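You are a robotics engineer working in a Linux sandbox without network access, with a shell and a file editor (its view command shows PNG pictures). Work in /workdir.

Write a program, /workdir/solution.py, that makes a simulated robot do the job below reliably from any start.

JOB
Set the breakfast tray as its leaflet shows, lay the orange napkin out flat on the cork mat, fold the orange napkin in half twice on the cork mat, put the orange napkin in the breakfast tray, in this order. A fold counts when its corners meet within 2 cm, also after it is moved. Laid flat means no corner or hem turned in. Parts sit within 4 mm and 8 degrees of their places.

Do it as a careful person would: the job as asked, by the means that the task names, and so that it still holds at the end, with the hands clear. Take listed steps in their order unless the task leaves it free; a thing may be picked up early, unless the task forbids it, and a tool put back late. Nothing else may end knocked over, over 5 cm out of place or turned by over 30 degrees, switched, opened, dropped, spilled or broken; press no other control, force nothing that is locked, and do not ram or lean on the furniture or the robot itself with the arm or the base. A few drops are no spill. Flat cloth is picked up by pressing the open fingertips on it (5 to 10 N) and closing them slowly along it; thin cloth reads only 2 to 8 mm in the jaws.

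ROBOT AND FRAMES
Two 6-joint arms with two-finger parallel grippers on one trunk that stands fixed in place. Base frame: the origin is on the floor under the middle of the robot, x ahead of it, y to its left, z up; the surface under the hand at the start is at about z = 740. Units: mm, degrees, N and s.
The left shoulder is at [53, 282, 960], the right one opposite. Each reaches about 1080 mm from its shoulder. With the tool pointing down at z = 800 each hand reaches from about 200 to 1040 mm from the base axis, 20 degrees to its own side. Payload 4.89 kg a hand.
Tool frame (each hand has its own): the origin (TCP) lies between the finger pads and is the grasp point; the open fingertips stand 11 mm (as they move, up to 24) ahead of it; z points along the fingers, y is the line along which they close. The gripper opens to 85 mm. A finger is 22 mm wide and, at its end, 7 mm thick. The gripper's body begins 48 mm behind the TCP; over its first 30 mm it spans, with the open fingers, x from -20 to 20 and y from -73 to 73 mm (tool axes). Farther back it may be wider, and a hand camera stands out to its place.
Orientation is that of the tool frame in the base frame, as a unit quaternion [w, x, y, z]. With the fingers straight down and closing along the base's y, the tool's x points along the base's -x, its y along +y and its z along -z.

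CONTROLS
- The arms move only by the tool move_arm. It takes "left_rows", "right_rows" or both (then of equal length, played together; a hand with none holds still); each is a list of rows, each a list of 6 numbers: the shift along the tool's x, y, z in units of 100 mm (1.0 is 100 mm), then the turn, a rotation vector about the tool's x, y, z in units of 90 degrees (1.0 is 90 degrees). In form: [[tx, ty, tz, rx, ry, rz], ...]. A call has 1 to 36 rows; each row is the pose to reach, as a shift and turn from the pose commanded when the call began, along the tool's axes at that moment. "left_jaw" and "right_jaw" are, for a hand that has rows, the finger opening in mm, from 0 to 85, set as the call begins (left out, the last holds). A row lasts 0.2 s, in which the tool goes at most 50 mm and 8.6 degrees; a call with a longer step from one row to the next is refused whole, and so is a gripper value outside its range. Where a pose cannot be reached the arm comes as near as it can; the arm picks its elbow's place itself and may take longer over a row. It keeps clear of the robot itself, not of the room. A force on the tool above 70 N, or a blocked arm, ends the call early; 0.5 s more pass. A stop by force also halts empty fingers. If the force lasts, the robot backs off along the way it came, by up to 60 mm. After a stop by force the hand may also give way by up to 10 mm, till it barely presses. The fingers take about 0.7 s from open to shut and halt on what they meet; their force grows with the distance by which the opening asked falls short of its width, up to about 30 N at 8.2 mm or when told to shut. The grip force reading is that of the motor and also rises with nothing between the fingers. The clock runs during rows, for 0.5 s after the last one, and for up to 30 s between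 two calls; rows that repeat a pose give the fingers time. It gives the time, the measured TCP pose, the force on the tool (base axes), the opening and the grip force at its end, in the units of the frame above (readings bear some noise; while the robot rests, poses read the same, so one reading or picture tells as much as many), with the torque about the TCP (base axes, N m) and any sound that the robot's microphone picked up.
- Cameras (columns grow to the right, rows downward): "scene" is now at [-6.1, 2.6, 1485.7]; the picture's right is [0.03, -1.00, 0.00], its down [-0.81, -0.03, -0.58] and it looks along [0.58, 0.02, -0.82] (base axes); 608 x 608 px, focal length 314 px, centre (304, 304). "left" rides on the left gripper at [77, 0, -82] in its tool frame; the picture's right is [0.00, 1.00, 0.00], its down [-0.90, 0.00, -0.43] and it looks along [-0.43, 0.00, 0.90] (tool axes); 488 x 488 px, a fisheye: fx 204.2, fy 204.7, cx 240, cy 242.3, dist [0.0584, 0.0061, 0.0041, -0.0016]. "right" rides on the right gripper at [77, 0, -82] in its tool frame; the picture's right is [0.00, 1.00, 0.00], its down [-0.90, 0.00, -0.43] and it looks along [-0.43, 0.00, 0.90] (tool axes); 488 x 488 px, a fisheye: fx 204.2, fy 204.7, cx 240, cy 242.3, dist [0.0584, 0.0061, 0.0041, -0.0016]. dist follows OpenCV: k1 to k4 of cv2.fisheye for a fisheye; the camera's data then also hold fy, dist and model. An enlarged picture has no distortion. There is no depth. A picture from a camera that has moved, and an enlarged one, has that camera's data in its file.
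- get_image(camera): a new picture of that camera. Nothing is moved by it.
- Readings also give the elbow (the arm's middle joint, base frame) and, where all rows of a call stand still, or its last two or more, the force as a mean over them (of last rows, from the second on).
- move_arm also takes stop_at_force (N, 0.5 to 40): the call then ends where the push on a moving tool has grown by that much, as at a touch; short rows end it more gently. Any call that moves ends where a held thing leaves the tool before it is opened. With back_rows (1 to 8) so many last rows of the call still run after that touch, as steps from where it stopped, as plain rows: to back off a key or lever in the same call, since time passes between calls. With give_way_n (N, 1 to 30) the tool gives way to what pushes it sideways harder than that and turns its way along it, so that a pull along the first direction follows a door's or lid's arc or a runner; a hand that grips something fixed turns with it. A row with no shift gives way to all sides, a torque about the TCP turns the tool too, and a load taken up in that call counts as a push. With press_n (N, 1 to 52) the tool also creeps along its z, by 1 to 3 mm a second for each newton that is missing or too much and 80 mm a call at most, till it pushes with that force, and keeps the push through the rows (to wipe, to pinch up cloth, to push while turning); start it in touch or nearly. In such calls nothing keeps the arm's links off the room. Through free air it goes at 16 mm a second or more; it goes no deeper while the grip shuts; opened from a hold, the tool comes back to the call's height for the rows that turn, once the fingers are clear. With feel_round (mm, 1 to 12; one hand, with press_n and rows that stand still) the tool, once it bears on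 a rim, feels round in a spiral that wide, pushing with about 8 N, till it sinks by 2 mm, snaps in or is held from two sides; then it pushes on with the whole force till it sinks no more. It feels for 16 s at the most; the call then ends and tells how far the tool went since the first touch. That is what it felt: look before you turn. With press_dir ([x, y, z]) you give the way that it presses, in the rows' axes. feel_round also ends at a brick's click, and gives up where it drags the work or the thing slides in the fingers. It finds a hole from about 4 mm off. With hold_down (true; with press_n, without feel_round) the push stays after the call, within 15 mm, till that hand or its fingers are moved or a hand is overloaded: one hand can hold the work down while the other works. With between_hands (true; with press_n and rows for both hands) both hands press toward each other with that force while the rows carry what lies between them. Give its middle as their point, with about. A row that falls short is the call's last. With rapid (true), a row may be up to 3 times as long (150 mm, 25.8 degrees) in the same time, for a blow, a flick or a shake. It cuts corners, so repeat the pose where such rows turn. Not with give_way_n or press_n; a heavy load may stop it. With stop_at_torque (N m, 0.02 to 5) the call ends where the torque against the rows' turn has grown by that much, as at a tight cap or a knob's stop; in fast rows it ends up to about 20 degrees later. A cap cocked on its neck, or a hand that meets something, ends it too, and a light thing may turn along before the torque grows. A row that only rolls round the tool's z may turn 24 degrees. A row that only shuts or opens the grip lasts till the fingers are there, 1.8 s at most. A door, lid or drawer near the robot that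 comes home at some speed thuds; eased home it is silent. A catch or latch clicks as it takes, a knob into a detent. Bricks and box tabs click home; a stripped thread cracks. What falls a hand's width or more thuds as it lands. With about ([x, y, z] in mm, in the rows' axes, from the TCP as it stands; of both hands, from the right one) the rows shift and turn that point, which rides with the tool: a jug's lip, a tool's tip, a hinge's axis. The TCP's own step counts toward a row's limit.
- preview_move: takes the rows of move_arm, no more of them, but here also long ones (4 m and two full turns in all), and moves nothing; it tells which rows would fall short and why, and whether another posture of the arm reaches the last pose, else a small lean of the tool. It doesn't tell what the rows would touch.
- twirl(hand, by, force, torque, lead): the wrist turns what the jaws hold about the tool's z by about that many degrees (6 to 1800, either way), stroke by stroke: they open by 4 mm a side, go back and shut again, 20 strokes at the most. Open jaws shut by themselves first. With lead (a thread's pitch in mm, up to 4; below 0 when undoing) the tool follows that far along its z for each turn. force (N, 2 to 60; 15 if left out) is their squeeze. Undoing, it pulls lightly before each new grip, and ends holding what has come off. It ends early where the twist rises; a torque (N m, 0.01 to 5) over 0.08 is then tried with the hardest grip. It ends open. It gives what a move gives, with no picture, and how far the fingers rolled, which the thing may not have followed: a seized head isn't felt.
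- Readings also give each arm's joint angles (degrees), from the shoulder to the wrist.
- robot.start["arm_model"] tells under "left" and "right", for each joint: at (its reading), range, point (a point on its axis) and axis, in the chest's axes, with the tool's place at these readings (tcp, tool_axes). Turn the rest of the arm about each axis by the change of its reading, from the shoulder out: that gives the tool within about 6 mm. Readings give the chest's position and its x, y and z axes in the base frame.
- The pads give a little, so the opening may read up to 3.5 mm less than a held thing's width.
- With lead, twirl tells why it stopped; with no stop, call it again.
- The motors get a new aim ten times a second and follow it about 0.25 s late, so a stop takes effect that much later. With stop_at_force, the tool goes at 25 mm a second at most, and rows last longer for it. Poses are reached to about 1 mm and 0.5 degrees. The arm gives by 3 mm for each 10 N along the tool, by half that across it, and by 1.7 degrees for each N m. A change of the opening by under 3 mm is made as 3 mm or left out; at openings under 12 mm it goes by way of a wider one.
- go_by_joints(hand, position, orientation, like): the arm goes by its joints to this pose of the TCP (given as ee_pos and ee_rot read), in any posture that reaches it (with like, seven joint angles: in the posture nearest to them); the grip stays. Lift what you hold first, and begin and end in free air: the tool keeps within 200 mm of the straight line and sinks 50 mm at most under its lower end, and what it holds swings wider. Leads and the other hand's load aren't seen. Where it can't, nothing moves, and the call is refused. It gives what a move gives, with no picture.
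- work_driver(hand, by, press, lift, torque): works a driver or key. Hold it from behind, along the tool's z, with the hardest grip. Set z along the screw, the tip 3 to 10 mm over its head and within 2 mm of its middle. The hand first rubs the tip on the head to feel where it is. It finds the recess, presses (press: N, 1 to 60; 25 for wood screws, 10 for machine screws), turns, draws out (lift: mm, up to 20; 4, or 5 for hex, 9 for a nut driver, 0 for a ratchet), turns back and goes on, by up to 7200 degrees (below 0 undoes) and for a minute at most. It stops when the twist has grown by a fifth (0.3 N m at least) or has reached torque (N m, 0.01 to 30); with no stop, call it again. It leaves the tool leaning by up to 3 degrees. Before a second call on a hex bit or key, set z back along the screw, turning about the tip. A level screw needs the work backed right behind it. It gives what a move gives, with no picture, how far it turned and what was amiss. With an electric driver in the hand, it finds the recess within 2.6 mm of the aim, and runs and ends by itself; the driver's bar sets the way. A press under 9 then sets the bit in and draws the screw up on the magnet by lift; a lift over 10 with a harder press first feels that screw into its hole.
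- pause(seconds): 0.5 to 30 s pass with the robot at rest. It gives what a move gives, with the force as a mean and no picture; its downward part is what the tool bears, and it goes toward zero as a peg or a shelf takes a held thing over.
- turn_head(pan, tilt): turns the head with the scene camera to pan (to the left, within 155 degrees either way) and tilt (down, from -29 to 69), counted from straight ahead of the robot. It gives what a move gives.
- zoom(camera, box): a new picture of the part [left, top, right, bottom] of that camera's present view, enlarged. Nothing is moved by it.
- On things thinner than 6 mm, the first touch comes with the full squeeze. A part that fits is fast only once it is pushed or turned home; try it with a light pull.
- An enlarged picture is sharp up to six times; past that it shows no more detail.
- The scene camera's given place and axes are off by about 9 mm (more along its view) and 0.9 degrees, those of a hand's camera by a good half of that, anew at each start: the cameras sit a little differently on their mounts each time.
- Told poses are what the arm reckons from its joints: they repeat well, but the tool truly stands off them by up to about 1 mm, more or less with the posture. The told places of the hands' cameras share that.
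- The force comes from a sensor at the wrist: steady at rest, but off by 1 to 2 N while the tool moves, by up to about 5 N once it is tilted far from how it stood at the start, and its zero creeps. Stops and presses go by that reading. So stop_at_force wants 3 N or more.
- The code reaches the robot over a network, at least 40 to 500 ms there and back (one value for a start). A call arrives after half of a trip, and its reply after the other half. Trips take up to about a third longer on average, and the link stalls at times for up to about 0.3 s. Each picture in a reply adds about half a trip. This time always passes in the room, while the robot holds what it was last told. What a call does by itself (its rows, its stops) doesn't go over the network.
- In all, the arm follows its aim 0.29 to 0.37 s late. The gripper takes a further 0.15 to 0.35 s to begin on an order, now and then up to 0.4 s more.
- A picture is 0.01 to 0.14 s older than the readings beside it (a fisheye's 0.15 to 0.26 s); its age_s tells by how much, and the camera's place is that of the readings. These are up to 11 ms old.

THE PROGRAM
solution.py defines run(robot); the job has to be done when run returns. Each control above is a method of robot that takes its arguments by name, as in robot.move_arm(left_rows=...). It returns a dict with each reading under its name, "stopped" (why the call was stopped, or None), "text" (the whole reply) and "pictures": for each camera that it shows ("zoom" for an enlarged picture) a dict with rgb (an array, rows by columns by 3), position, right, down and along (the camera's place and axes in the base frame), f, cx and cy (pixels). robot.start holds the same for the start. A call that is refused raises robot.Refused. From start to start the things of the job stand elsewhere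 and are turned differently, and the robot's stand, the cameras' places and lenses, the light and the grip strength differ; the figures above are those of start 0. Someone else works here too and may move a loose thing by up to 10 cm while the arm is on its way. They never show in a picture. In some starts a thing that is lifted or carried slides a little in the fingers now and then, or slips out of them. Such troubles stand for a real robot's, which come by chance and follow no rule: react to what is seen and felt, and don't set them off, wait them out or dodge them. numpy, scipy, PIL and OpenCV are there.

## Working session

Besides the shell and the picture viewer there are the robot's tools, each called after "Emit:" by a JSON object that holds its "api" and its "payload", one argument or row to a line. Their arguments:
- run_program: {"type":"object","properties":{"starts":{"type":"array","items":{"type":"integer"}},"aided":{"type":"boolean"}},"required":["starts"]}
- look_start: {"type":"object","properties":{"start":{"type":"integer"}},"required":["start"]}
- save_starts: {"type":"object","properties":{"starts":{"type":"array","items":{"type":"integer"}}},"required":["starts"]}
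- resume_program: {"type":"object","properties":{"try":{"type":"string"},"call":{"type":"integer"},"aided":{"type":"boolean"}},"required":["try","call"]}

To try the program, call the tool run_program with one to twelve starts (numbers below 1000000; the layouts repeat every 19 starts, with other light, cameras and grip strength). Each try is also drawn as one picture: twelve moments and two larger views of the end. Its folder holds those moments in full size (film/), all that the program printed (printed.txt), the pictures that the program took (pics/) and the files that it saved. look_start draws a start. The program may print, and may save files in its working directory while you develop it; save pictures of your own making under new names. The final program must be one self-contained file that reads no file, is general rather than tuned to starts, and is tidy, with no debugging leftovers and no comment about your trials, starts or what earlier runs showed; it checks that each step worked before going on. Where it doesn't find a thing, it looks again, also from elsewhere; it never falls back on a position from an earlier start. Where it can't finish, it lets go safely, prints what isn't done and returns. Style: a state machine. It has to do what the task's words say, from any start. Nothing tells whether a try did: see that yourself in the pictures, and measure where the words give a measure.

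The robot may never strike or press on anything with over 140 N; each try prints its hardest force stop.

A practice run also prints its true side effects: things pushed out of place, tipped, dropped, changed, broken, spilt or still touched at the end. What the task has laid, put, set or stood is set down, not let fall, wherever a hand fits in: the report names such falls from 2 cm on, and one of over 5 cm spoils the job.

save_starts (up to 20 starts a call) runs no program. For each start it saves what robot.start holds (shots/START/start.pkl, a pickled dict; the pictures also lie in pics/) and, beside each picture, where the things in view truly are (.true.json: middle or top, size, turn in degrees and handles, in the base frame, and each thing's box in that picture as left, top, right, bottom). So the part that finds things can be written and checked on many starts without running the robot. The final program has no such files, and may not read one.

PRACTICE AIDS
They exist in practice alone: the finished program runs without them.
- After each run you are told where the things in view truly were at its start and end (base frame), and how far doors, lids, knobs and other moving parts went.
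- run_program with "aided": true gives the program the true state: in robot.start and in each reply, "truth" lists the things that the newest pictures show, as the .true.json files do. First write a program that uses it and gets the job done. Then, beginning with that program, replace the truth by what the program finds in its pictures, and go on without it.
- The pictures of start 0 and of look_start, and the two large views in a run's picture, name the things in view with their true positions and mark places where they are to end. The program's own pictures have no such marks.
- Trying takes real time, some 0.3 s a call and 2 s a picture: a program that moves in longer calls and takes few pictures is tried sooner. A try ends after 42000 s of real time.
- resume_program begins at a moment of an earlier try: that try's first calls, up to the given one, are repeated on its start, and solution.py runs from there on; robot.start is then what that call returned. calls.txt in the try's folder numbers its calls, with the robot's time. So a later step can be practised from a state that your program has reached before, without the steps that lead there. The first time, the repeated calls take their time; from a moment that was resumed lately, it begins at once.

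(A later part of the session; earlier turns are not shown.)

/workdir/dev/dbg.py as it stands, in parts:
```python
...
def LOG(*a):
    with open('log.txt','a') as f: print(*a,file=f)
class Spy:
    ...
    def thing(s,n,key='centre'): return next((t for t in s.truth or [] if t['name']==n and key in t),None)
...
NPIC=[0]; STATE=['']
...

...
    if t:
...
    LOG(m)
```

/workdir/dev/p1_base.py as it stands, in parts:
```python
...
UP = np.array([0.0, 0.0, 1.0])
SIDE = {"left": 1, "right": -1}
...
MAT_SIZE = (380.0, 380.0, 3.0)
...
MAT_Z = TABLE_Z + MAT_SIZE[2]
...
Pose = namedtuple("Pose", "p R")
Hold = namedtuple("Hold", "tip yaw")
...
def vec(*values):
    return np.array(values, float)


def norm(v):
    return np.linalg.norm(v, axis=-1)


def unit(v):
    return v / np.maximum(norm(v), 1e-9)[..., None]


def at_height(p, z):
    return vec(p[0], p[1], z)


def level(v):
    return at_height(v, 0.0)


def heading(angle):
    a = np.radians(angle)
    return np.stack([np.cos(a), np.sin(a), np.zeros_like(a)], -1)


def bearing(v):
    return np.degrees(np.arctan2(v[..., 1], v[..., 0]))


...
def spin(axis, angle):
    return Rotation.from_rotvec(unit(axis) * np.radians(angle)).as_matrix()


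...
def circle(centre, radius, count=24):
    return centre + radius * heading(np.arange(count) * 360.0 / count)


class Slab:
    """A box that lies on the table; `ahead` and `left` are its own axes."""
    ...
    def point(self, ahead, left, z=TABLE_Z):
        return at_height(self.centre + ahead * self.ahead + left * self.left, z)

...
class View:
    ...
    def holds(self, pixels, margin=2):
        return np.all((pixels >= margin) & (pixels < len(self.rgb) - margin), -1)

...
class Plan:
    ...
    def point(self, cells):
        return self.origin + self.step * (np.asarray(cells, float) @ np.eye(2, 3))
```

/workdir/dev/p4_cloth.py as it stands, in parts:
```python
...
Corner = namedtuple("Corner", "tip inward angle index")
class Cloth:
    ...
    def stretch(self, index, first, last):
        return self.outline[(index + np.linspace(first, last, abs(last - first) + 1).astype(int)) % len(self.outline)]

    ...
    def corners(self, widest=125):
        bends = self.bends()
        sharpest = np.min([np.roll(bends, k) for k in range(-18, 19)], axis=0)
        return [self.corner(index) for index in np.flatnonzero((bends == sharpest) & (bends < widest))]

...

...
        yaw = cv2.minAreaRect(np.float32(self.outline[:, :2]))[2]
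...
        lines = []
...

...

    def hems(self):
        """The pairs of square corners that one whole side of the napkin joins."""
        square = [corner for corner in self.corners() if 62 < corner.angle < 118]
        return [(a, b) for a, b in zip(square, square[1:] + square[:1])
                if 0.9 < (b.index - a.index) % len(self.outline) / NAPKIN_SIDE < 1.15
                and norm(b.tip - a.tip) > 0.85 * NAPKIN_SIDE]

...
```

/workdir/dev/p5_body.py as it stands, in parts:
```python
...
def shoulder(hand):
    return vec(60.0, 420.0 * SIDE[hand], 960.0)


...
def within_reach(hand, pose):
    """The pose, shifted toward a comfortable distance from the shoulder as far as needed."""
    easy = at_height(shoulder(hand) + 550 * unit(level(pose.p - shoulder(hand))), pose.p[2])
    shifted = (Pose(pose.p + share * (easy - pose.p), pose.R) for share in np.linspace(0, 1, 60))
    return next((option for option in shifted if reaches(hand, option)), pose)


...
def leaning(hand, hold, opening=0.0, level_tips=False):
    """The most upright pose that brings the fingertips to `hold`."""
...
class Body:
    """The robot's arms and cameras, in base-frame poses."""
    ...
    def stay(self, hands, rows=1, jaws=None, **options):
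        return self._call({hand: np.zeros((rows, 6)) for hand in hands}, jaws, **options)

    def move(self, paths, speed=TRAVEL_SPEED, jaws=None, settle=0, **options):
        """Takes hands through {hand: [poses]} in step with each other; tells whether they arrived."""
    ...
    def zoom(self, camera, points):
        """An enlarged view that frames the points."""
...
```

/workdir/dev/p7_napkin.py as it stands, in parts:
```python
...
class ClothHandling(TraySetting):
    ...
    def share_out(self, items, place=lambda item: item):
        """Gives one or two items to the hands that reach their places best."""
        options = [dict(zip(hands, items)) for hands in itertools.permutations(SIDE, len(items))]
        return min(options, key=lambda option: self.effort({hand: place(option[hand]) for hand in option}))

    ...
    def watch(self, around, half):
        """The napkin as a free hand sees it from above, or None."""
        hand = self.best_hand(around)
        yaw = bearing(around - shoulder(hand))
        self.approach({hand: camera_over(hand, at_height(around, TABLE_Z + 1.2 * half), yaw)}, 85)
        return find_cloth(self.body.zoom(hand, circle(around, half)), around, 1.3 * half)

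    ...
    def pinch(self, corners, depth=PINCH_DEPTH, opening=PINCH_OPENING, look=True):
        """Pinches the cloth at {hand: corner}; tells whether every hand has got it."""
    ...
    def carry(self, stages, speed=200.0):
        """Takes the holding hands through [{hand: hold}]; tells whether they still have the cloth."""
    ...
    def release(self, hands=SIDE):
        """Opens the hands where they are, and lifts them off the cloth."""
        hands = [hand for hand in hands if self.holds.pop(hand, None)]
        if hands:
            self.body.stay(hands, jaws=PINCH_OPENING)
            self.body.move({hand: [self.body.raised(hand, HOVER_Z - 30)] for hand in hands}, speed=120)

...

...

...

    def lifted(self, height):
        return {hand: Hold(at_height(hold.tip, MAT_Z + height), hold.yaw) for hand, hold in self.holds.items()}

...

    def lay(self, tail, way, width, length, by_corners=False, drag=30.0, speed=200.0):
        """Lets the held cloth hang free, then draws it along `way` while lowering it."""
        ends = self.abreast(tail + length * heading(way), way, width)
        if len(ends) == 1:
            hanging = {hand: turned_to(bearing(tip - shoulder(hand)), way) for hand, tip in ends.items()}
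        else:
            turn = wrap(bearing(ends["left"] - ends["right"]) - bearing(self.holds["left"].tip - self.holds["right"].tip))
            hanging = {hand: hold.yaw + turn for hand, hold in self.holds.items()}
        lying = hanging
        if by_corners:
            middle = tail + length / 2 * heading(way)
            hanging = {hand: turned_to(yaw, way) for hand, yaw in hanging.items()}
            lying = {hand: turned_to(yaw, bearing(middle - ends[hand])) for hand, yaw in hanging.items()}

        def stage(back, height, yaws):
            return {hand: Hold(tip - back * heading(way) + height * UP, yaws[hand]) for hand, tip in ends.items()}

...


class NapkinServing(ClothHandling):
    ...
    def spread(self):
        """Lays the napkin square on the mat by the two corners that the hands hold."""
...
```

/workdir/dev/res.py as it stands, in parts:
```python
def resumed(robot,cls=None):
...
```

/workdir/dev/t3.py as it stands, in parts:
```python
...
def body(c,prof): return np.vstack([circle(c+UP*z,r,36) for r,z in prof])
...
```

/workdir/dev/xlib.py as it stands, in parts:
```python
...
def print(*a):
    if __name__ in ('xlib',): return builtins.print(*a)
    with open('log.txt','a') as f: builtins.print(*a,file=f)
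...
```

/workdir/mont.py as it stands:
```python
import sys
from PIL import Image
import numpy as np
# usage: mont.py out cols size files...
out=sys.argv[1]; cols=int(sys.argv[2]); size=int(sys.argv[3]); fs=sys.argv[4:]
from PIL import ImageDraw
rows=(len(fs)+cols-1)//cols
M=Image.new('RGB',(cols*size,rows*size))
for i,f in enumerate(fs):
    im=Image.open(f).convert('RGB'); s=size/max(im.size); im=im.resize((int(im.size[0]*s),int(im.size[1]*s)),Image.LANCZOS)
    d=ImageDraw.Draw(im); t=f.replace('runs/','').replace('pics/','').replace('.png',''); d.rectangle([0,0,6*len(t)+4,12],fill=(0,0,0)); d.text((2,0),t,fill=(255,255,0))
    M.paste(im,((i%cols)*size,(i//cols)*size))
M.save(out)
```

View /workdir/pics/m.png

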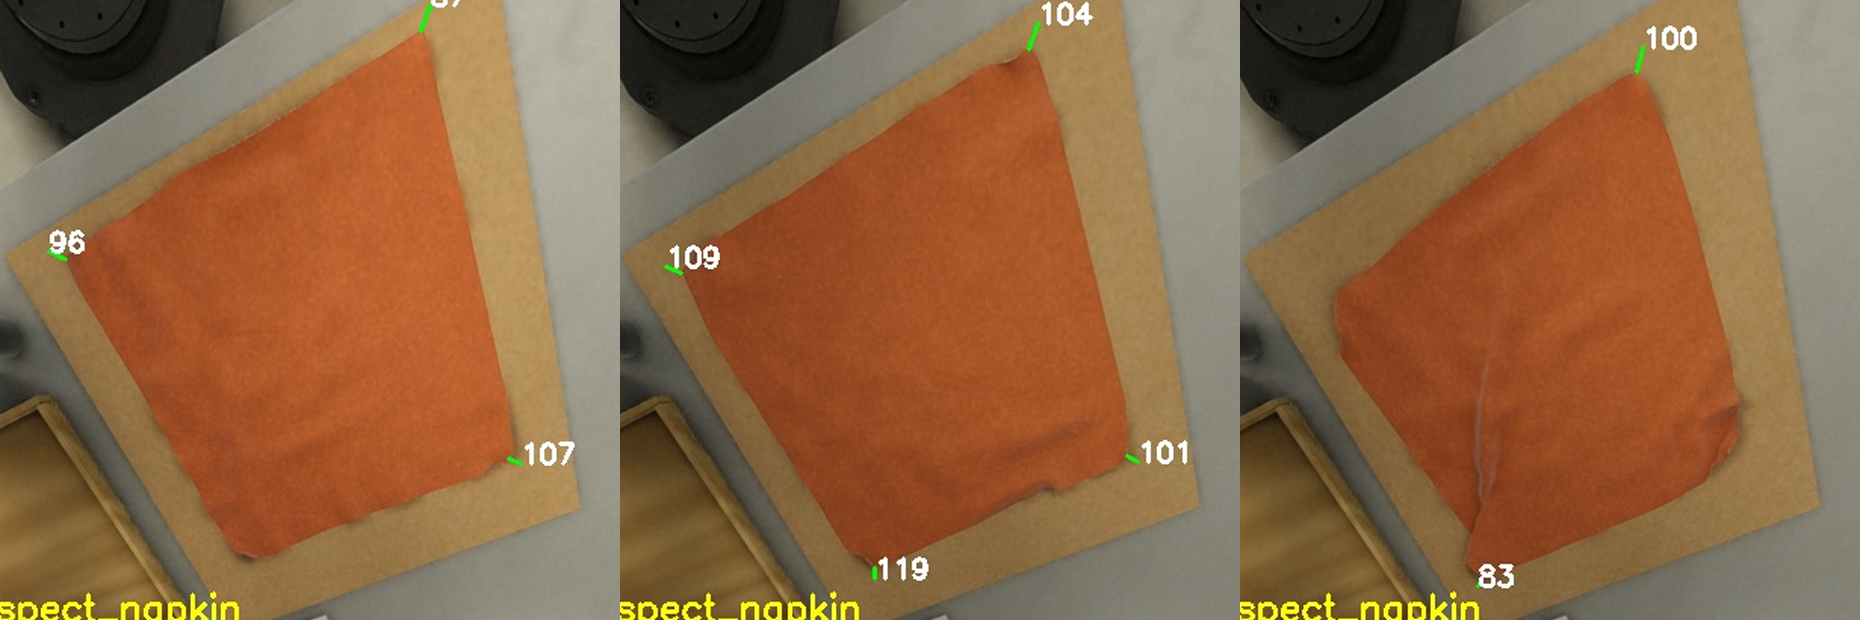

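```bash
cd /workdir
sed -n '53,57p' runs/009_start0/calls.txt
python3 - <<'E'
s=open('/workdir/dev/p4_cloth.py').read()
a=s.index("    def box_corners"); b=s.index("    def hems")
s=s[:a]+'''    def frame(self):
        """The corners, in turn, where the straight parts of a four-sided outline would meet."""
        yaw = cv2.minAreaRect(np.float32(self.outline[:, :2]))[2]
        marks = sorted(int(np.argmax(self.outline @ heading(yaw + turn))) for turn in (45, 135, 225, 315))
        lines = []
        for mark, length in zip(marks, np.diff(marks, append=marks[0] + len(self.outline))):
            side = self.stretch(mark, int(0.12 * length), int(0.88 * length) + 2)
            dx, dy, x, y = cv2.fitLine(np.float32(side[:, :2]), cv2.DIST_L1, 0, 0.01, 0.01).ravel()
            lines.append(vec(-dy, dx, dy * x - dx * y))
        crossings = np.cross(np.roll(lines, 1, axis=0), lines)
        return np.array([at_height(p / (p[2] or 1e-9), self.centre[2]) for p in crossings])

    def gap_to(self, point):
        return norm(self.outline - point).min()

'''+s[b:]
open('/workdir/dev/p4_cloth.py','w').write(s)

s=open('/workdir/dev/p7_napkin.py').read()
s=s.replace("""        return self.carry([self.lifted(0.4 * length), top, top, top, stage(drag, 25, lying), stage(0, 7, lying)])
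""","""        return (self.carry([self.lifted(0.4 * length)], speed)
                and self.carry([top, top, top, stage(length - 20 + 0.3 * drag, length - 25, hanging),
                                stage(0.3 * drag, 25, lying)], speed)
                and self.carry([stage(0, 5, lying)] * 2, speed))
""").replace("top = stage(length + drag, length + 25, hanging)","top = stage(length + drag, length + 15, hanging)").replace("by_corners=False, drag=30.0):","by_corners=False, drag=30.0, speed=200.0):")
s=s.replace('''    def lifted(self, height):''','''    def stroke_out(self, middle):
        """Lets go of the corners, and brushes them flat with the inner fingers."""
        holds, self.holds = self.holds, {}
        self.body.stay(holds, jaws=PINCH_OPENING)

        def pose(hand, out, height):
            tip, yaw = holds[hand]
            return leaning(hand, Hold(at_height(tip + out * unit(level(tip - middle)), MAT_Z + height), yaw),
                           PINCH_OPENING, level_tips=True)

        self.body.move({hand: [pose(hand, 0, 3), pose(hand, 65, 2.5), pose(hand, 65, 25)] for hand in holds}, speed=50)

    def lifted(self, height):''')
open('/workdir/dev/p7_napkin.py','w').write(s)
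s=open('/workdir/dev/dbg.py').read()
s+='''
def snap(job,p,r=60):
    v=job.body.zoom('scene',circle(p,r)); NPIC[0]+=1; cv2.imwrite('c%02ds.jpg'%NPIC[0],v.rgb[...,::-1])
def report(job,what):
    t=job.body.robot.thing('orange napkin'); cl=job.cloth; f=cl.frame()
    m=f"RESULT {what} sides {norm(f-np.roll(f,1,0))} gaps {np.array([cl.gap_to(p) for p in f])}"
    if t:
        C=np.array(t['own_corners']); m+=f" | open {t['lies_open']} top {t['top_z']} z {C[:,2]} d01,12,23,30,02,13 {np.array([norm(C[a]-C[b]) for a,b in ((0,1),(1,2),(2,3),(3,0),(0,2),(1,3))])}"
    LOG(m)
'''
open('/workdir/dev/dbg.py','w').write(s)
E
cat > dev/e7.py <<'E'
def run(robot):
    spy,job=resumed(robot); mat=job.mat; mid=mat.point(-20,0,MAT_Z)
    job.carry([job.lifted(8)])
    job.stroke_out(mid)
    job.cloth=cl=job.watch(mid,250); report(job,'flat')
    f=cl.frame(); mids=(f+np.roll(f,1,0))/2
    ends=min((job.share_out([mids[k],mids[k+2]]) for k in (0,1)),key=job.effort)
    c=f.mean(0); close=bearing(ends['left']-ends['right'])+90
    spots={h:Corner(p+9*unit(c-p),close,180,0) for h,p in ends.items()}
    if not job.pinch(spots,0,40,look=False): return
    w=norm(spots['left'].tip-spots['right'].tip)
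    job.carry([job.lifted(30)],100); job.carry([job.lifted(145)]*3,100); snap(job,c+80*UP,220)
    way=mat.yaw+180
    job.lay(mid-73*heading(way),way,w,128,drag=70,speed=120)
    snap(job,c+20*UP,220)
    job.release()
    job.cloth=cl=job.watch(mid,200); report(job,'fold1')
    f=cl.frame(); c=f.mean(0)
    if not job.pinch({'left':Corner(c,way+90,180,0)},0,44,look=False): return
    job.carry([job.lifted(30)],100); job.carry([job.lifted(145)]*3,100); snap(job,c+80*UP,150)
    way=mat.yaw+90
    job.lay(mid-73*heading(way),way,0,128,drag=70,speed=120)
    job.release()
    job.cloth=cl=job.watch(mid,150); report(job,'fold2')
E
./rs 009_start0 e7.py
```

```text
53 122.4 s get_image
54 122.8 s zoom
55 130.5 s move_arm
56 132.6 s move_arm
57 134.3 s move_arm
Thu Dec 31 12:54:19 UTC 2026
```

Emit:
{"api": "resume_program", "payload": {
  "try": "runs/009_start0",
  "call": 55,
  "aided": true
}}

```text
start 0: the program ran to its end; ended at 214 s after 36 calls; force stops 0; side effects: none; picture: runs/010_start0/film.png
truly, at the start (base frame, mm): egg cup middle [620.0, -327.0, 763.0], turned -99.0 degrees; boiled egg middle [646.0, -480.0, 767.0], turned 27.0 degrees; salt pot middle [620.0, -168.0, 768.0], turned 9.0 degrees; pepper pot middle [616.0, -104.0, 768.0], turned 99.0 degrees; little jam jar middle [578.0, -243.0, 762.0], turned 9.0 degrees; orange napkin middle [728.0, 420.0, 760.0], its own corners [[690.0, 433.0, 743.0], [741.0, 335.0, 743.0], [768.0, 535.0, 752.0], [696.0, 510.0, 740.0]], 22% lying open; cork mat top [763.0, 125.0, 743.0], turned -90.0 degrees; breakfast tray top [788.0, -220.0, 746.0], turned -90.0 degrees; egg ring middle [606.0, -402.0, 746.0], turned -90.0 degrees; breakfast tray middle [788.0, -260.0, 752.0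], turned -90.0 degrees
truly, at the end (base frame, mm): egg cup middle [620.0, -327.0, 763.0], turned -99.0 degrees; boiled egg middle [646.0, -480.0, 767.0], turned 27.0 degrees; salt pot middle [620.0, -168.0, 768.0], turned 9.0 degrees; pepper pot middle [616.0, -104.0, 768.0], turned 99.0 degrees; little jam jar middle [578.0, -243.0, 762.0], turned 9.0 degrees; orange napkin middle [745.0, 90.0, 753.0], its own corners [[828.0, 52.0, 759.0], [812.0, 54.0, 747.0], [745.0, 122.0, 744.0], [747.0, -7.0, 748.0]], 27% lying open; cork mat top [763.0, 125.0, 743.0], turned -90.0 degrees; breakfast tray top [788.0, -220.0, 746.0], turned -90.0 degrees; breakfast tray leaflet middle [1066.0, -170.0, 873.0], turned -90.0 degrees; breakfast tray middle [788.0, -260.0, 752.0], turned -90.0 degrees; egg ring middle [606.0, -402.0, 746.0], turned -90.0 degrees
```

```bash
cd /workdir; grep -v "zoom\|get_image" runs/010_start0/log.txt | cut -c1-190; python3 mont.py pics/m.png 3 500 runs/010_start0/c*.jpg
```

```text
  [1 131.6s r210] move_arm l_rows=1 r_rows=1 | l [862.9, 241.5, 774.9] o2.1 g29.5 F[-1.0, 0.7, -0.7] | r [857.0, 5.4, 773.1] o1.7 g29.0 F[-0.4, 0.2, 0.1]
     nap [[858, 7, 754], [864, 240, 764], [586, 266, 744], [594, -22, 744]] 0.94 765.0
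  [2 133.3s r221] move_arm l_rows=1 l_jaw=52.0 r_rows=1 r_jaw=52.0 | l [862.9, 241.5, 776.1] o52.5 g0.1 F[-0.4, 0.1, -0.6] | r [857.1, 5.4, 773.9] o52.5 g0.1 F[-0.5, 0.2, 0.0]
     nap [[869, -4, 762], [879, 256, 752], [585, 266, 744], [594, -22, 744]] 0.96 762.0
  [3 136.3s r236] move_arm l_rows=11 r_rows=11 | l [908.0, 286.4, 788.0] o52.5 g0.0 F[-0.2, 0.1, -0.7] | r [902.0, -41.1, 788.7] o52.5 g0.0 F[-0.2, 0.4, 0.3]
     nap [[887, -9, 753], [895, 278, 749], [599, 276, 744], [604, -11, 744]] 0.98 753.0
  [4 142.4s r247] move_arm r_rows=26 r_jaw=85.0 l_rows=26 l_jaw=85.0 | l [813.7, 93.2, 1040.1] o85.3 g0.0 F[0.3, -0.5, -1.1] | r [459.5, -584.1, 1120.1] o85.3 g0.1 F[0.3, 0.4, -0.1]
    -> cloth 1 area 1.003 [([605.0, -9.0], 95), ([601.0, 274.0], 87), ([895.0, 280.0], 93), ([891.0, -10.0], 95)]
RESULT flat sides [289.7 285.3 297.6 297. ] gaps [3.5 0.3 4.5 4. ] | open 0.98 top 753.0 z [753. 749. 744. 744.] d01,12,23,30,02,13 [287.1 296.  287.  283.2 405.3 410.2]
  [7 149.5s r260] move_arm r_rows=22 r_jaw=40.0 l_rows=22 l_jaw=40.0 | l [749.9, 269.0, 876.1] o40.3 g0.0 F[-0.4, -0.2, -0.1] | r [746.8, -3.4, 875.1] o40.3 g0.1 F[0.0, 0.9, 0.1]
  [8 151.2s r264] move_arm r_rows=4 l_rows=4 | l [749.9, 269.1, 770.8] o40.3 g0.1 F[-0.3, -0.2, 0.0] | r [748.0, -4.0, 771.0] o40.3 g0.0 F[0.1, 0.5, 0.5]
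  [9 152.6s r272] move_arm press_n=7.0 r_rows=3 l_rows=3 | l [750.4, 269.4, 766.6] o40.7 g1.4 F[-2.3, 0.7, 8.9] | r [748.1, -3.8, 766.7] o40.3 g0.7 F[-1.7, -0.7, 7.8]
  [10 159.2s r326] move_arm press_n=7.0 r_rows=5 r_jaw=0.0 l_rows=5 l_jaw=0.0 | l [750.1, 269.2, 768.3] o2.3 g2.4 F[-1.9, 0.6, 7.2] | r [748.2, -3.5, 768.6] o2.1 g29.7 F[1.0, 0.2, 6.2]
     nap [[874, -9, 753], [879, 279, 749], [618, 282, 744], [618, -12, 744]] 0.88 758.0
  [11 161.2s r343] move_arm r_rows=2 l_rows=2 | l [749.7, 269.3, 793.5] o2.1 g30.0 F[0.0, 0.3, -1.4] | r [746.9, -3.7, 793.6] o2.1 g30.1 F[0.5, 0.3, -0.1]
     nap [[868, -11, 753], [876, 277, 749], [621, 282, 744], [618, -11, 744]] 0.87 783.0
  [12 163.6s r366] move_arm r_rows=8 l_rows=8 | l [749.9, 269.3, 912.2] o2.1 g30.0 F[-0.1, 0.1, -1.1] | r [746.8, -4.1, 912.4] o2.1 g29.8 F[0.3, 0.2, -0.2]
     nap [[765, -7, 762], [754, 277, 755], [727, 274, 755], [748, -9, 753]] 0.09 902.0
     nap [[762, -7, 761], [754, 277, 755], [730, 275, 754], [741, -9, 753]] 0.08 901.0
     nap [[765, -7, 762], [754, 277, 755], [728, 274, 754], [745, -9, 753]] 0.09 901.0
  [15 166.0s r389] move_arm r_rows=4 l_rows=4 | l [750.3, 269.6, 818.3] o2.1 g30.1 F[-0.1, 0.2, 0.2] | r [747.7, -4.0, 818.1] o2.1 g29.5 F[0.0, 0.8, 0.5]
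     nap [[757, -12, 744], [758, 276, 746], [733, 265, 763], [747, -10, 744]] 0.24 808.0
  [16 170.9s r430] move_arm r_rows=19 l_rows=19 | l [710.2, 260.8, 792.2] o2.1 g29.5 F[0.1, 0.2, -0.1] | r [708.5, -12.4, 792.4] o2.1 g30.3 F[0.2, 1.0, 0.8]
     nap [[830, -21, 752], [836, 269, 749], [832, 270, 744], [831, -22, 748]] 0.46 782.0
  [17 172.4s r444] move_arm l_rows=3 r_rows=3 | l [688.7, 260.1, 771.9] o2.1 g30.1 F[0.5, 0.1, -0.3] | r [688.4, -12.6, 772.0] o2.1 g29.9 F[0.5, 0.7, 0.5]
     nap [[816, -21, 752], [821, 269, 749], [820, 270, 744], [819, -23, 749]] 0.48 762.0
  [19 174.7s r468] move_arm l_rows=1 l_jaw=52.0 r_rows=1 r_jaw=52.0 | l [689.0, 260.1, 772.0] o52.7 g0.1 F[0.2, 0.3, -0.5] | r [688.4, -12.6, 771.9] o52.7 g0.1 F[0.3, 0.5, 0.3]
  [20 176.3s r472] move_arm l_rows=4 r_rows=4 | l [688.4, 259.9, 850.0] o52.7 g0.0 F[-0.2, 0.3, -0.9] | r [687.9, -12.9, 849.9] o52.7 g0.1 F[0.5, 1.0, -0.3]
  [21 181.6s r481] move_arm r_rows=22 r_jaw=85.0 l_rows=22 l_jaw=85.0 | l [814.5, 94.3, 980.7] o85.3 g0.1 F[-0.1, 0.2, -0.8] | r [456.1, -584.4, 1116.1] o85.3 g0.2 F[0.8, 0.2, 0.5]
    -> cloth 4 area 0.511 [([674.0, -20.0], 94), ([677.0, 271.0], 87), ([822.0, 270.0], 93), ([818.0, -24.0], 97)]
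RESULT fold1 sides [147.1 292.4 147.6 298.5] gaps [1.1 1.8 4.8 5.5] | open 0.49 top 752.0 z [752. 749. 744. 749.] d01,12,23,30,02,13 [290.1   5.2 293.    4.7 291.1 292. ]
  [23 185.5s r490] move_arm r_rows=8 r_jaw=44.0 l_rows=8 l_jaw=44.0 | l [752.1, 122.5, 874.5] o44.3 g0.0 F[-0.3, -0.2, -0.6] | r [458.3, -583.1, 1120.1] o44.3 g0.2 F[0.6, 0.6, -0.3]
  [24 187.1s r495] move_arm l_rows=4 | l [750.7, 123.6, 769.7] o44.3 g0.2 F[-0.2, 0.0, -0.6]
  [25 188.6s r508] move_arm press_n=7.0 l_rows=3 | l [750.9, 123.4, 766.2] o44.7 g1.5 F[-3.1, 0.6, 9.2]
  [26 195.2s r605] move_arm press_n=7.0 l_rows=5 l_jaw=0.0 | l [752.0, 123.2, 768.7] o2.1 g3.0 F[1.0, 0.7, 7.1]
     nap [[823, 0, 753], [826, 249, 749], [820, 267, 744], [819, -22, 750]] 0.48 778.0
  [27 196.5s r622] move_arm l_rows=2 | l [750.3, 123.2, 792.7] o2.1 g3.2 F[0.2, -0.1, -0.4]
     nap [[826, 3, 753], [827, 245, 749], [820, 267, 744], [819, -22, 749]] 0.48 784.0
  [28 199.0s r643] move_arm l_rows=8 | l [751.6, 124.1, 912.2] o2.1 g3.3 F[0.5, 0.2, -0.5]
     nap [[824, 117, 762], [815, 144, 757], [757, 250, 744], [749, 1, 747]] 0.28 902.0
     nap [[824, 117, 762], [815, 145, 757], [757, 250, 744], [749, 1, 747]] 0.28 902.0
  [30 201.1s r660] move_arm l_rows=4 | l [751.6, 122.8, 818.4] o2.1 g2.7 F[0.1, 0.1, 0.1]
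     nap [[823, 87, 752], [812, 144, 753], [757, 249, 744], [749, 1, 747]] 0.32 817.0
  [31 206.1s r701] move_arm l_rows=20 | l [743.9, 158.2, 791.9] o2.1 g3.6 F[0.1, -0.3, -0.4]
     nap [[826, 42, 762], [813, 45, 745], [745, 121, 744], [748, -7, 748]] 0.25 790.0
  [32 207.5s r713] move_arm l_rows=3 | l [743.5, 178.6, 773.6] o2.7 g5.2 F[0.1, -0.1, 2.2]
     nap [[825, 59, 760], [811, 55, 747], [745, 122, 744], [747, -7, 748]] 0.28 792.0
  [33 209.2s r724] move_arm l_rows=1 l_jaw=52.0 | l [743.1, 178.5, 772.3] o52.1 g0.1 F[0.0, -0.1, -0.1]
     nap [[828, 52, 760], [812, 54, 747], [745, 122, 744], [747, -7, 748]] 0.27 791.0
  [34 210.8s r732] move_arm l_rows=4 | l [743.1, 178.7, 850.5] o52.1 g0.0 F[0.0, 0.5, -0.8]
     nap [[828, 52, 759], [812, 54, 747], [745, 122, 744], [747, -7, 748]] 0.27 792.0
  [35 213.3s r736] move_arm r_rows=8 r_jaw=85.0 l_rows=8 l_jaw=85.0 | l [814.1, 93.4, 919.5] o84.8 g0.0 F[0.0, 0.2, -0.6] | r [458.7, -582.7, 1119.8] o85.3 g0.1 F[0.4, 0.2, -0.2]
    -> cloth 6 area 0.288 [([746.0, -8.0], 93), ([659.0, 27.0], 92), ([713.0, 182.0], 110), ([816.0, 191.0], 91), ([835.0, 28.0], 70)]
RESULT fold2 sides [198.3 200.3 102.4 165.5] gaps [38.7  1.   1.9  3.2] | open 0.27 top 792.0 z [759. 747. 744. 748.] d01,12,23,30,02,13 [ 20.1  95.5 129.1 100.8 109.6  89.1]
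```

View /workdir/pics/m.png

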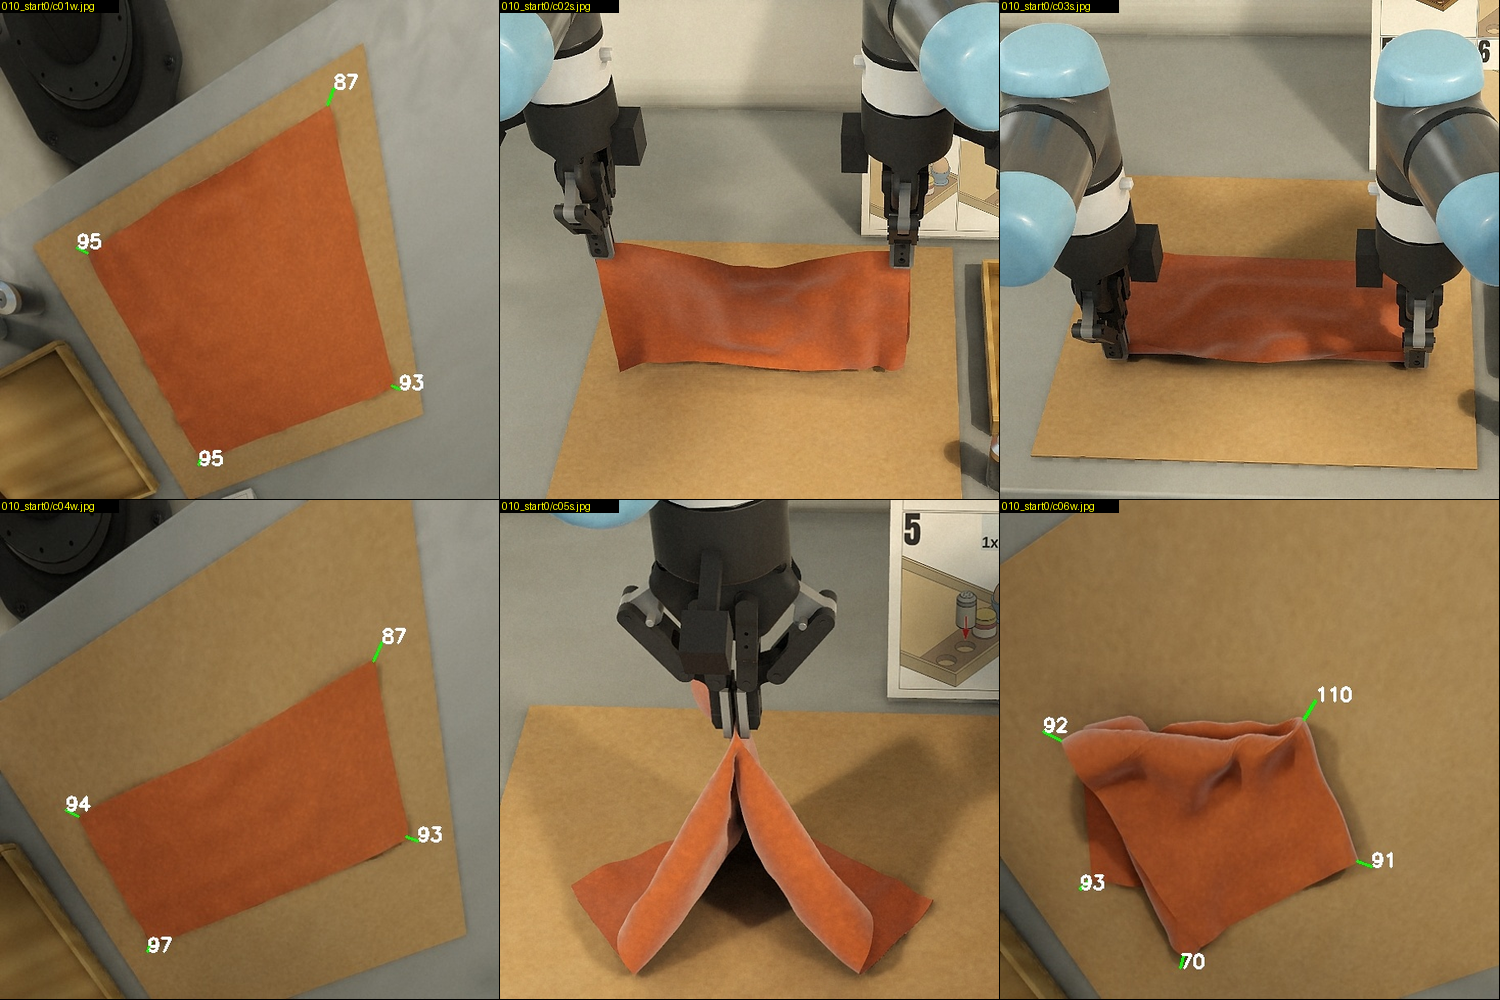

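```bash
cd /workdir
cat > dev/e8.py <<'E'
import re
def run(robot):
    body=Body(robot); tr=robot.start['truth']; m=next(t for t in tr if t['name']=='cork mat'); mat=Slab(MAT_SIZE,*m['top'][:2],m['yaw']+90)
    c=mat.point(-40,0,MAT_Z) if mat.yaw==0 else mat.point(-90,30,MAT_Z)
    out=bearing(sum(unit(c-shoulder(h)) for h in SIDE)); LOG('mat',mat.place,'out',out)
    for lean in (0,6,12):
      res=[]
      for a in (-90,-75,-60,-45,-30,-15,0,15,30,45,60,75,90):
        W=np.r_[320,300,280,260,240,220,np.arange(200,80,-6)]
        def pose(h,w,a=a,z=0):
            d=heading(out+90+a)*SIDE[h]; p=leaning(h,Hold(c+w/2*d+z*UP,bearing(-d)),40,True); t=p.p+23*p.R[:,2]
            R=spin(np.cross(UP,d),lean)@p.R; return Pose(t-23*R[:,2],R)
        rows={}
        for h in SIDE:
            now=body.pose(h); ps=[pose(h,340,0,100)]+[pose(h,w) for w in W]
            rows[h+'_rows']=[np.r_[(q.p-now.p)@now.R/100,Rotation.from_matrix(now.R.T@q.R).as_rotvec()*2/np.pi].tolist() for q in ps]
        t=robot.preview_move(**rows)['text']
        with open('pv.txt','a') as f: print(lean,a,t,file=f)
E
./mk p1_base.py p2_see.py p3_parts.py p4_cloth.py p5_body.py p6_tray.py p7_napkin.py dbg.py e8.py
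```

```text
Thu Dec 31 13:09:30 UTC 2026
```

Emit:
{"api": "run_program", "payload": {
  "starts": [0],
  "aided": true
}}

```text
start 0: the program ran to its end; ended at 15 s after 39 calls; force stops 0; side effects: none; picture: runs/011_start0/film.png
truly, at the start (base frame, mm): egg cup middle [620.0, -327.0, 763.0], turned -99.0 degrees; boiled egg middle [646.0, -480.0, 767.0], turned 27.0 degrees; salt pot middle [620.0, -168.0, 768.0], turned 9.0 degrees; pepper pot middle [616.0, -104.0, 768.0], turned 99.0 degrees; little jam jar middle [578.0, -243.0, 762.0], turned 9.0 degrees; orange napkin middle [728.0, 420.0, 760.0], its own corners [[690.0, 433.0, 743.0], [741.0, 335.0, 743.0], [768.0, 535.0, 752.0], [696.0, 510.0, 740.0]], 22% lying open; cork mat top [763.0, 125.0, 743.0], turned -90.0 degrees; breakfast tray top [788.0, -220.0, 746.0], turned -90.0 degrees; egg ring middle [606.0, -402.0, 746.0], turned -90.0 degrees; breakfast tray middle [788.0, -260.0, 752.0], turned -90.0 degrees
truly, at the end (base frame, mm): egg cup middle [620.0, -327.0, 763.0], turned -99.0 degrees; boiled egg middle [646.0, -480.0, 767.0], turned 27.0 degrees; salt pot middle [620.0, -168.0, 768.0], turned 9.0 degrees; pepper pot middle [616.0, -104.0, 768.0], turned 99.0 degrees; little jam jar middle [578.0, -243.0, 762.0], turned 9.0 degrees; orange napkin middle [728.0, 420.0, 760.0], its own corners [[690.0, 433.0, 743.0], [741.0, 335.0, 743.0], [768.0, 535.0, 752.0], [696.0, 510.0, 740.0]], 22% lying open; cork mat top [763.0, 125.0, 743.0], turned -90.0 degrees; breakfast tray top [788.0, -220.0, 746.0], turned -90.0 degrees; egg ring middle [606.0, -402.0, 746.0], turned -90.0 degrees; breakfast tray middle [788.0, -260.0, 752.0], turned -90.0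 degrees
```

```bash
cd /workdir; grep -v "^left_\|^right_\|^chest\|^head\|^time" runs/011_start0/pv.txt | cut -c1-260 | head -30
```

```text
0 -90 right hand would fall short: row 10 (row 10: the arm would meet the other arm; short by 3.0 mm and 0.0 degrees; another posture of the arm reaches the last pose)
0 -75 every row is in reach
0 -60 right hand would fall short: row 24 (row 24: the arm would meet the other arm; short by 3.0 mm and 0.0 degrees; another posture of the arm reaches the last pose)
0 -45 every row is in reach
0 -30 every row is in reach
0 -15 every row is in reach
0 0 every row is in reach
0 15 every row is in reach
0 30 every row is in reach
0 45 every row is in reach
0 60 every row is in reach
0 75 every row is in reach
0 90 left hand would fall short: row 18, 19, 20, 21, 22, 23, 24, 25, 26, 27 (row 18: the arm would meet the other arm; short by 6.0 mm and 0.0 degrees; another posture of the arm reaches the last pose)
right hand would fall short: row 2, 3, 4, 5, 6, 7, 8, 9, 10, 11, 12, 13, 14, 15, 16, 17, 18, 19, 20, 21, 22, 23, 24, 25, 26, 27 (row 2: joint 6 at its end (1 is at the shoulder); short by 21.0 mm and 23.0 degrees; another posture of the arm reaches the last po
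6 -90 every row is in reach
6 -75 right hand would fall short: row 27 (row 27: the arm would meet the other arm; short by 3.0 mm and 0.0 degrees; another posture of the arm reaches the last pose)
6 -60 every row is in reach
6 -45 every row is in reach
6 -30 every row is in reach
6 -15 every row is in reach
6 0 every row is in reach
6 15 every row is in reach
6 30 every row is in reach
6 45 every row is in reach
6 60 right hand would fall short: row 4, 5, 6, 7 (row 4: joint 3 at its end (1 is at the shoulder); short by 8.0 mm and 4.0 degrees; another posture of the arm reaches the last pose)
6 75 right hand would fall short: row 2, 3, 4, 5, 6, 7, 8, 9, 10, 11, 12, 13, 14, 15, 16, 17 (row 2: joint 3 at its end (1 is at the shoulder); short by 12.0 mm and 4.0 degrees; another posture of the arm reaches the last pose)
6 90 right hand would fall short: row 2, 3, 4, 5, 6, 7, 8, 9, 10, 11, 12, 13, 14, 15, 16, 17, 18, 19, 20, 21, 22, 23, 24, 25, 26, 27 (row 2: joint 6 at its end (1 is at the shoulder); short by 22.0 mm and 23.0 degrees; another posture of the arm reaches the la
12 -90 every row is in reach
12 -75 every row is in reach
12 -60 every row is in reach
```

```bash
cd /workdir; cat > dev/e8.py <<'E'
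def run(robot):
    body=Body(robot); tr=robot.start['truth']; m=next(t for t in tr if t['name']=='cork mat'); mat=Slab(MAT_SIZE,*m['top'][:2],m['yaw']+90)
    c=mat.point(-40,0,MAT_Z) if mat.yaw==0 else mat.point(-100,30,MAT_Z)
    out=bearing(sum(unit(c-shoulder(h)) for h in SIDE)); LOG('mat',mat.place,'out',out)
    for a in (-70,-55,-40,-20,0,20,40,55,70):
        res=[]
        for lean in (0,7):
            def pose(h,w):
                d=heading(out+90+a)*SIDE[h]; p=leaning(h,Hold(c+w/2*d+90*UP,bearing(-d)),40,True); t=p.p+23*p.R[:,2]
                R=spin(np.cross(UP,d),lean)@p.R; return within_reach(h,Pose(t-23*R[:,2],R))
            body.move({h:[pose(h,260)] for h in SIDE},jaws=40)
            body.move({h:[pose(h,w) for w in (220,180,140,110)] for h in SIDE},speed=30)
            t=[body.pose(h).p+23*body.pose(h).R[:,2] for h in SIDE]
            res.append((lean,int(norm(t[0]-t[1])),[l[60:140] for l in body.readings['text'].split('\n') if 'reach' in l or 'leant' in l][:1]))
        LOG(a,res)
E
./mk p1_base.py p2_see.py p3_parts.py p4_cloth.py p5_body.py p6_tray.py p7_napkin.py dbg.py e8.py
```

```text
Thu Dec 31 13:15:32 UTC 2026
```

Emit:
{"api": "run_program", "payload": {
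  "starts": [3,14],
  "aided": true
}}

```text
start 3: the program ran to its end; ended at 96 s after 36 calls; force stops 0; side effects: none; picture: runs/012_start3/film.png
truly, at the start (base frame, mm): egg cup middle [571.0, -322.0, 763.0], turned 68.0 degrees; boiled egg middle [647.0, -475.0, 771.0], turned -109.0 degrees; salt pot middle [564.0, -122.0, 768.0], turned -96.0 degrees; pepper pot middle [552.0, -205.0, 768.0], turned -65.0 degrees; little jam jar middle [554.0, -532.0, 762.0], turned -89.0 degrees; orange napkin middle [789.0, 429.0, 760.0], its own corners [[772.0, 451.0, 741.0], [758.0, 347.0, 742.0], [908.0, 485.0, 741.0], [837.0, 514.0, 741.0]], 26% lying open; cork mat top [713.0, 125.0, 743.0], turned -90.0 degrees; breakfast tray top [738.0, -220.0, 746.0], turned -90.0 degrees; breakfast tray middle [738.0, -260.0, 752.0], turned -90.0 degrees; egg ring middle [647.0, -475.0, 746.0], turned -109.0 degrees; breakfast tray leaflet middle [1030.0, -212.0, 873.0], turned -92.0 degrees
truly, at the end (base frame, mm): egg cup middle [571.0, -322.0, 763.0], turned 68.0 degrees; boiled egg middle [647.0, -475.0, 771.0], turned -109.0 degrees; salt pot middle [564.0, -122.0, 768.0], turned -96.0 degrees; pepper pot middle [552.0, -205.0, 768.0], turned -65.0 degrees; little jam jar middle [554.0, -532.0, 762.0], turned -89.0 degrees; orange napkin middle [789.0, 429.0, 760.0], its own corners [[772.0, 451.0, 741.0], [758.0, 347.0, 742.0], [908.0, 485.0, 741.0], [837.0, 514.0, 741.0]], 26% lying open; cork mat top [713.0, 125.0, 743.0], turned -90.0 degrees; breakfast tray top [738.0, -220.0, 746.0], turned -90.0 degrees; breakfast tray middle [738.0, -260.0, 752.0], turned -90.0 degrees; breakfast tray leaflet middle [1030.0, -212.0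, 873.0], turned -92.0 degrees

start 14: the program ran to its end; ended at 36 s after 36 calls; force stops 0; side effects: none; picture: runs/012_start14/film.png
truly, at the start (base frame, mm): egg cup middle [248.0, -669.0, 763.0], turned -108.0 degrees; boiled egg middle [295.0, -572.0, 767.0], turned 139.0 degrees; salt pot middle [380.0, -494.0, 768.0], turned -135.0 degrees; pepper pot middle [352.0, -542.0, 768.0], turned -121.0 degrees; little jam jar middle [320.0, -634.0, 762.0], turned -144.0 degrees; orange napkin middle [854.0, -250.0, 763.0], its own corners [[865.0, -211.0, 741.0], [785.0, -297.0, 743.0], [850.0, -216.0, 767.0], [958.0, -195.0, 741.0]], 20% lying open; cork mat top [663.0, -486.0, 743.0], turned -135.0 degrees; breakfast tray top [437.0, -748.0, 746.0], turned -135.0 degrees; egg ring middle [180.0, -748.0, 746.0], turned -135.0 degrees; breakfast tray middle [409.0, -776.0, 752.0], turned -135.0 degrees; lemon square middle [18.0, -1167.0, 762.0], turned -137.0 degrees; brownie middle [-52.0, -1096.0, 762.0], turned -132.0 degrees; breakfast tray leaflet middle [596.0, -1009.0, 873.0], turned -132.0 degrees
truly, at the end (base frame, mm): egg cup middle [248.0, -669.0, 763.0], turned -108.0 degrees; boiled egg middle [295.0, -572.0, 767.0], turned 139.0 degrees; salt pot middle [380.0, -494.0, 768.0], turned -135.0 degrees; pepper pot middle [352.0, -542.0, 768.0], turned -121.0 degrees; little jam jar middle [320.0, -634.0, 762.0], turned -144.0 degrees; orange napkin middle [854.0, -250.0, 763.0], its own corners [[865.0, -211.0, 741.0], [785.0, -297.0, 743.0], [850.0, -216.0, 767.0], [958.0, -195.0, 741.0]], 20% lying open; cork mat top [663.0, -486.0, 743.0], turned -135.0 degrees; breakfast tray top [437.0, -748.0, 746.0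], turned -135.0 degrees; breakfast tray middle [409.0, -776.0, 752.0], turned -135.0 degrees
```

```bash
cd /workdir; cat runs/012_start*/log.txt | sed 's/the arm would meet the other arm/MEET/g; s/short by[^]]*//g'| cut -c1-200
```

```text
mat [ 663. -486.  -45.] out -27.316340174889884
-70 [(0, 274, ['w 1 (row 1: joint 6 at its end (1 is at the shoulder); ]), (7, 252, ['w 1 (row 1: joint 6 at its end (1 is at the shoulder); ])]
-55 [(0, 241, ['w 1 (row 1: joint 6 at its end (1 is at the shoulder); ]), (7, 232, ['w 1 (row 1: joint 6 at its end (1 is at the shoulder); ])]
-40 [(0, 229, ['w 1 (row 1: joint 6 at its end (1 is at the shoulder); ]), (7, 226, ['w 1 (row 1: joint 6 at its end (1 is at the shoulder); ])]
-20 [(0, 226, ['w 1 (row 1: joint 6 at its end (1 is at the shoulder); ]), (7, 227, ['w 1 (row 1: joint 6 at its end (1 is at the shoulder); ])]
0 [(0, 227, ['w 1 (row 1: joint 6 at its end (1 is at the shoulder); ]), (7, 227, ['w 1 (row 1: joint 6 at its end (1 is at the shoulder); ])]
20 [(0, 225, ['w 1 (row 1: joint 6 at its end (1 is at the shoulder); ]), (7, 225, ['w 1 (row 1: joint 6 at its end (1 is at the shoulder); ])]
40 [(0, 222, ['w 1 (row 1: joint 6 at its end (1 is at the shoulder); ]), (7, 220, ['w 1 (row 1: joint 6 at its end (1 is at the shoulder); ])]
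55 [(0, 218, ['w 1 (row 1: joint 6 at its end (1 is at the shoulder); ]), (7, 216, ['w 1 (row 1: joint 6 at its end (1 is at the shoulder); ])]
70 [(0, 212, ['w 1 (row 1: joint 6 at its end (1 is at the shoulder); ]), (7, 209, ['w 1 (row 1: joint 6 at its end (1 is at the shoulder); ])]
mat [713. 125.   0.] out 8.249399482759433
-70 [(0, 128, []), (7, 109, [])]
-55 [(0, 109, []), (7, 110, [])]
-40 [(0, 110, []), (7, 109, [])]
-20 [(0, 110, []), (7, 110, [])]
0 [(0, 109, []), (7, 111, [])]
20 [(0, 110, []), (7, 110, [])]
40 [(0, 110, []), (7, 110, [])]
55 [(0, 110, []), (7, 110, [])]
70 [(0, 127, []), (7, 110, [])]
```

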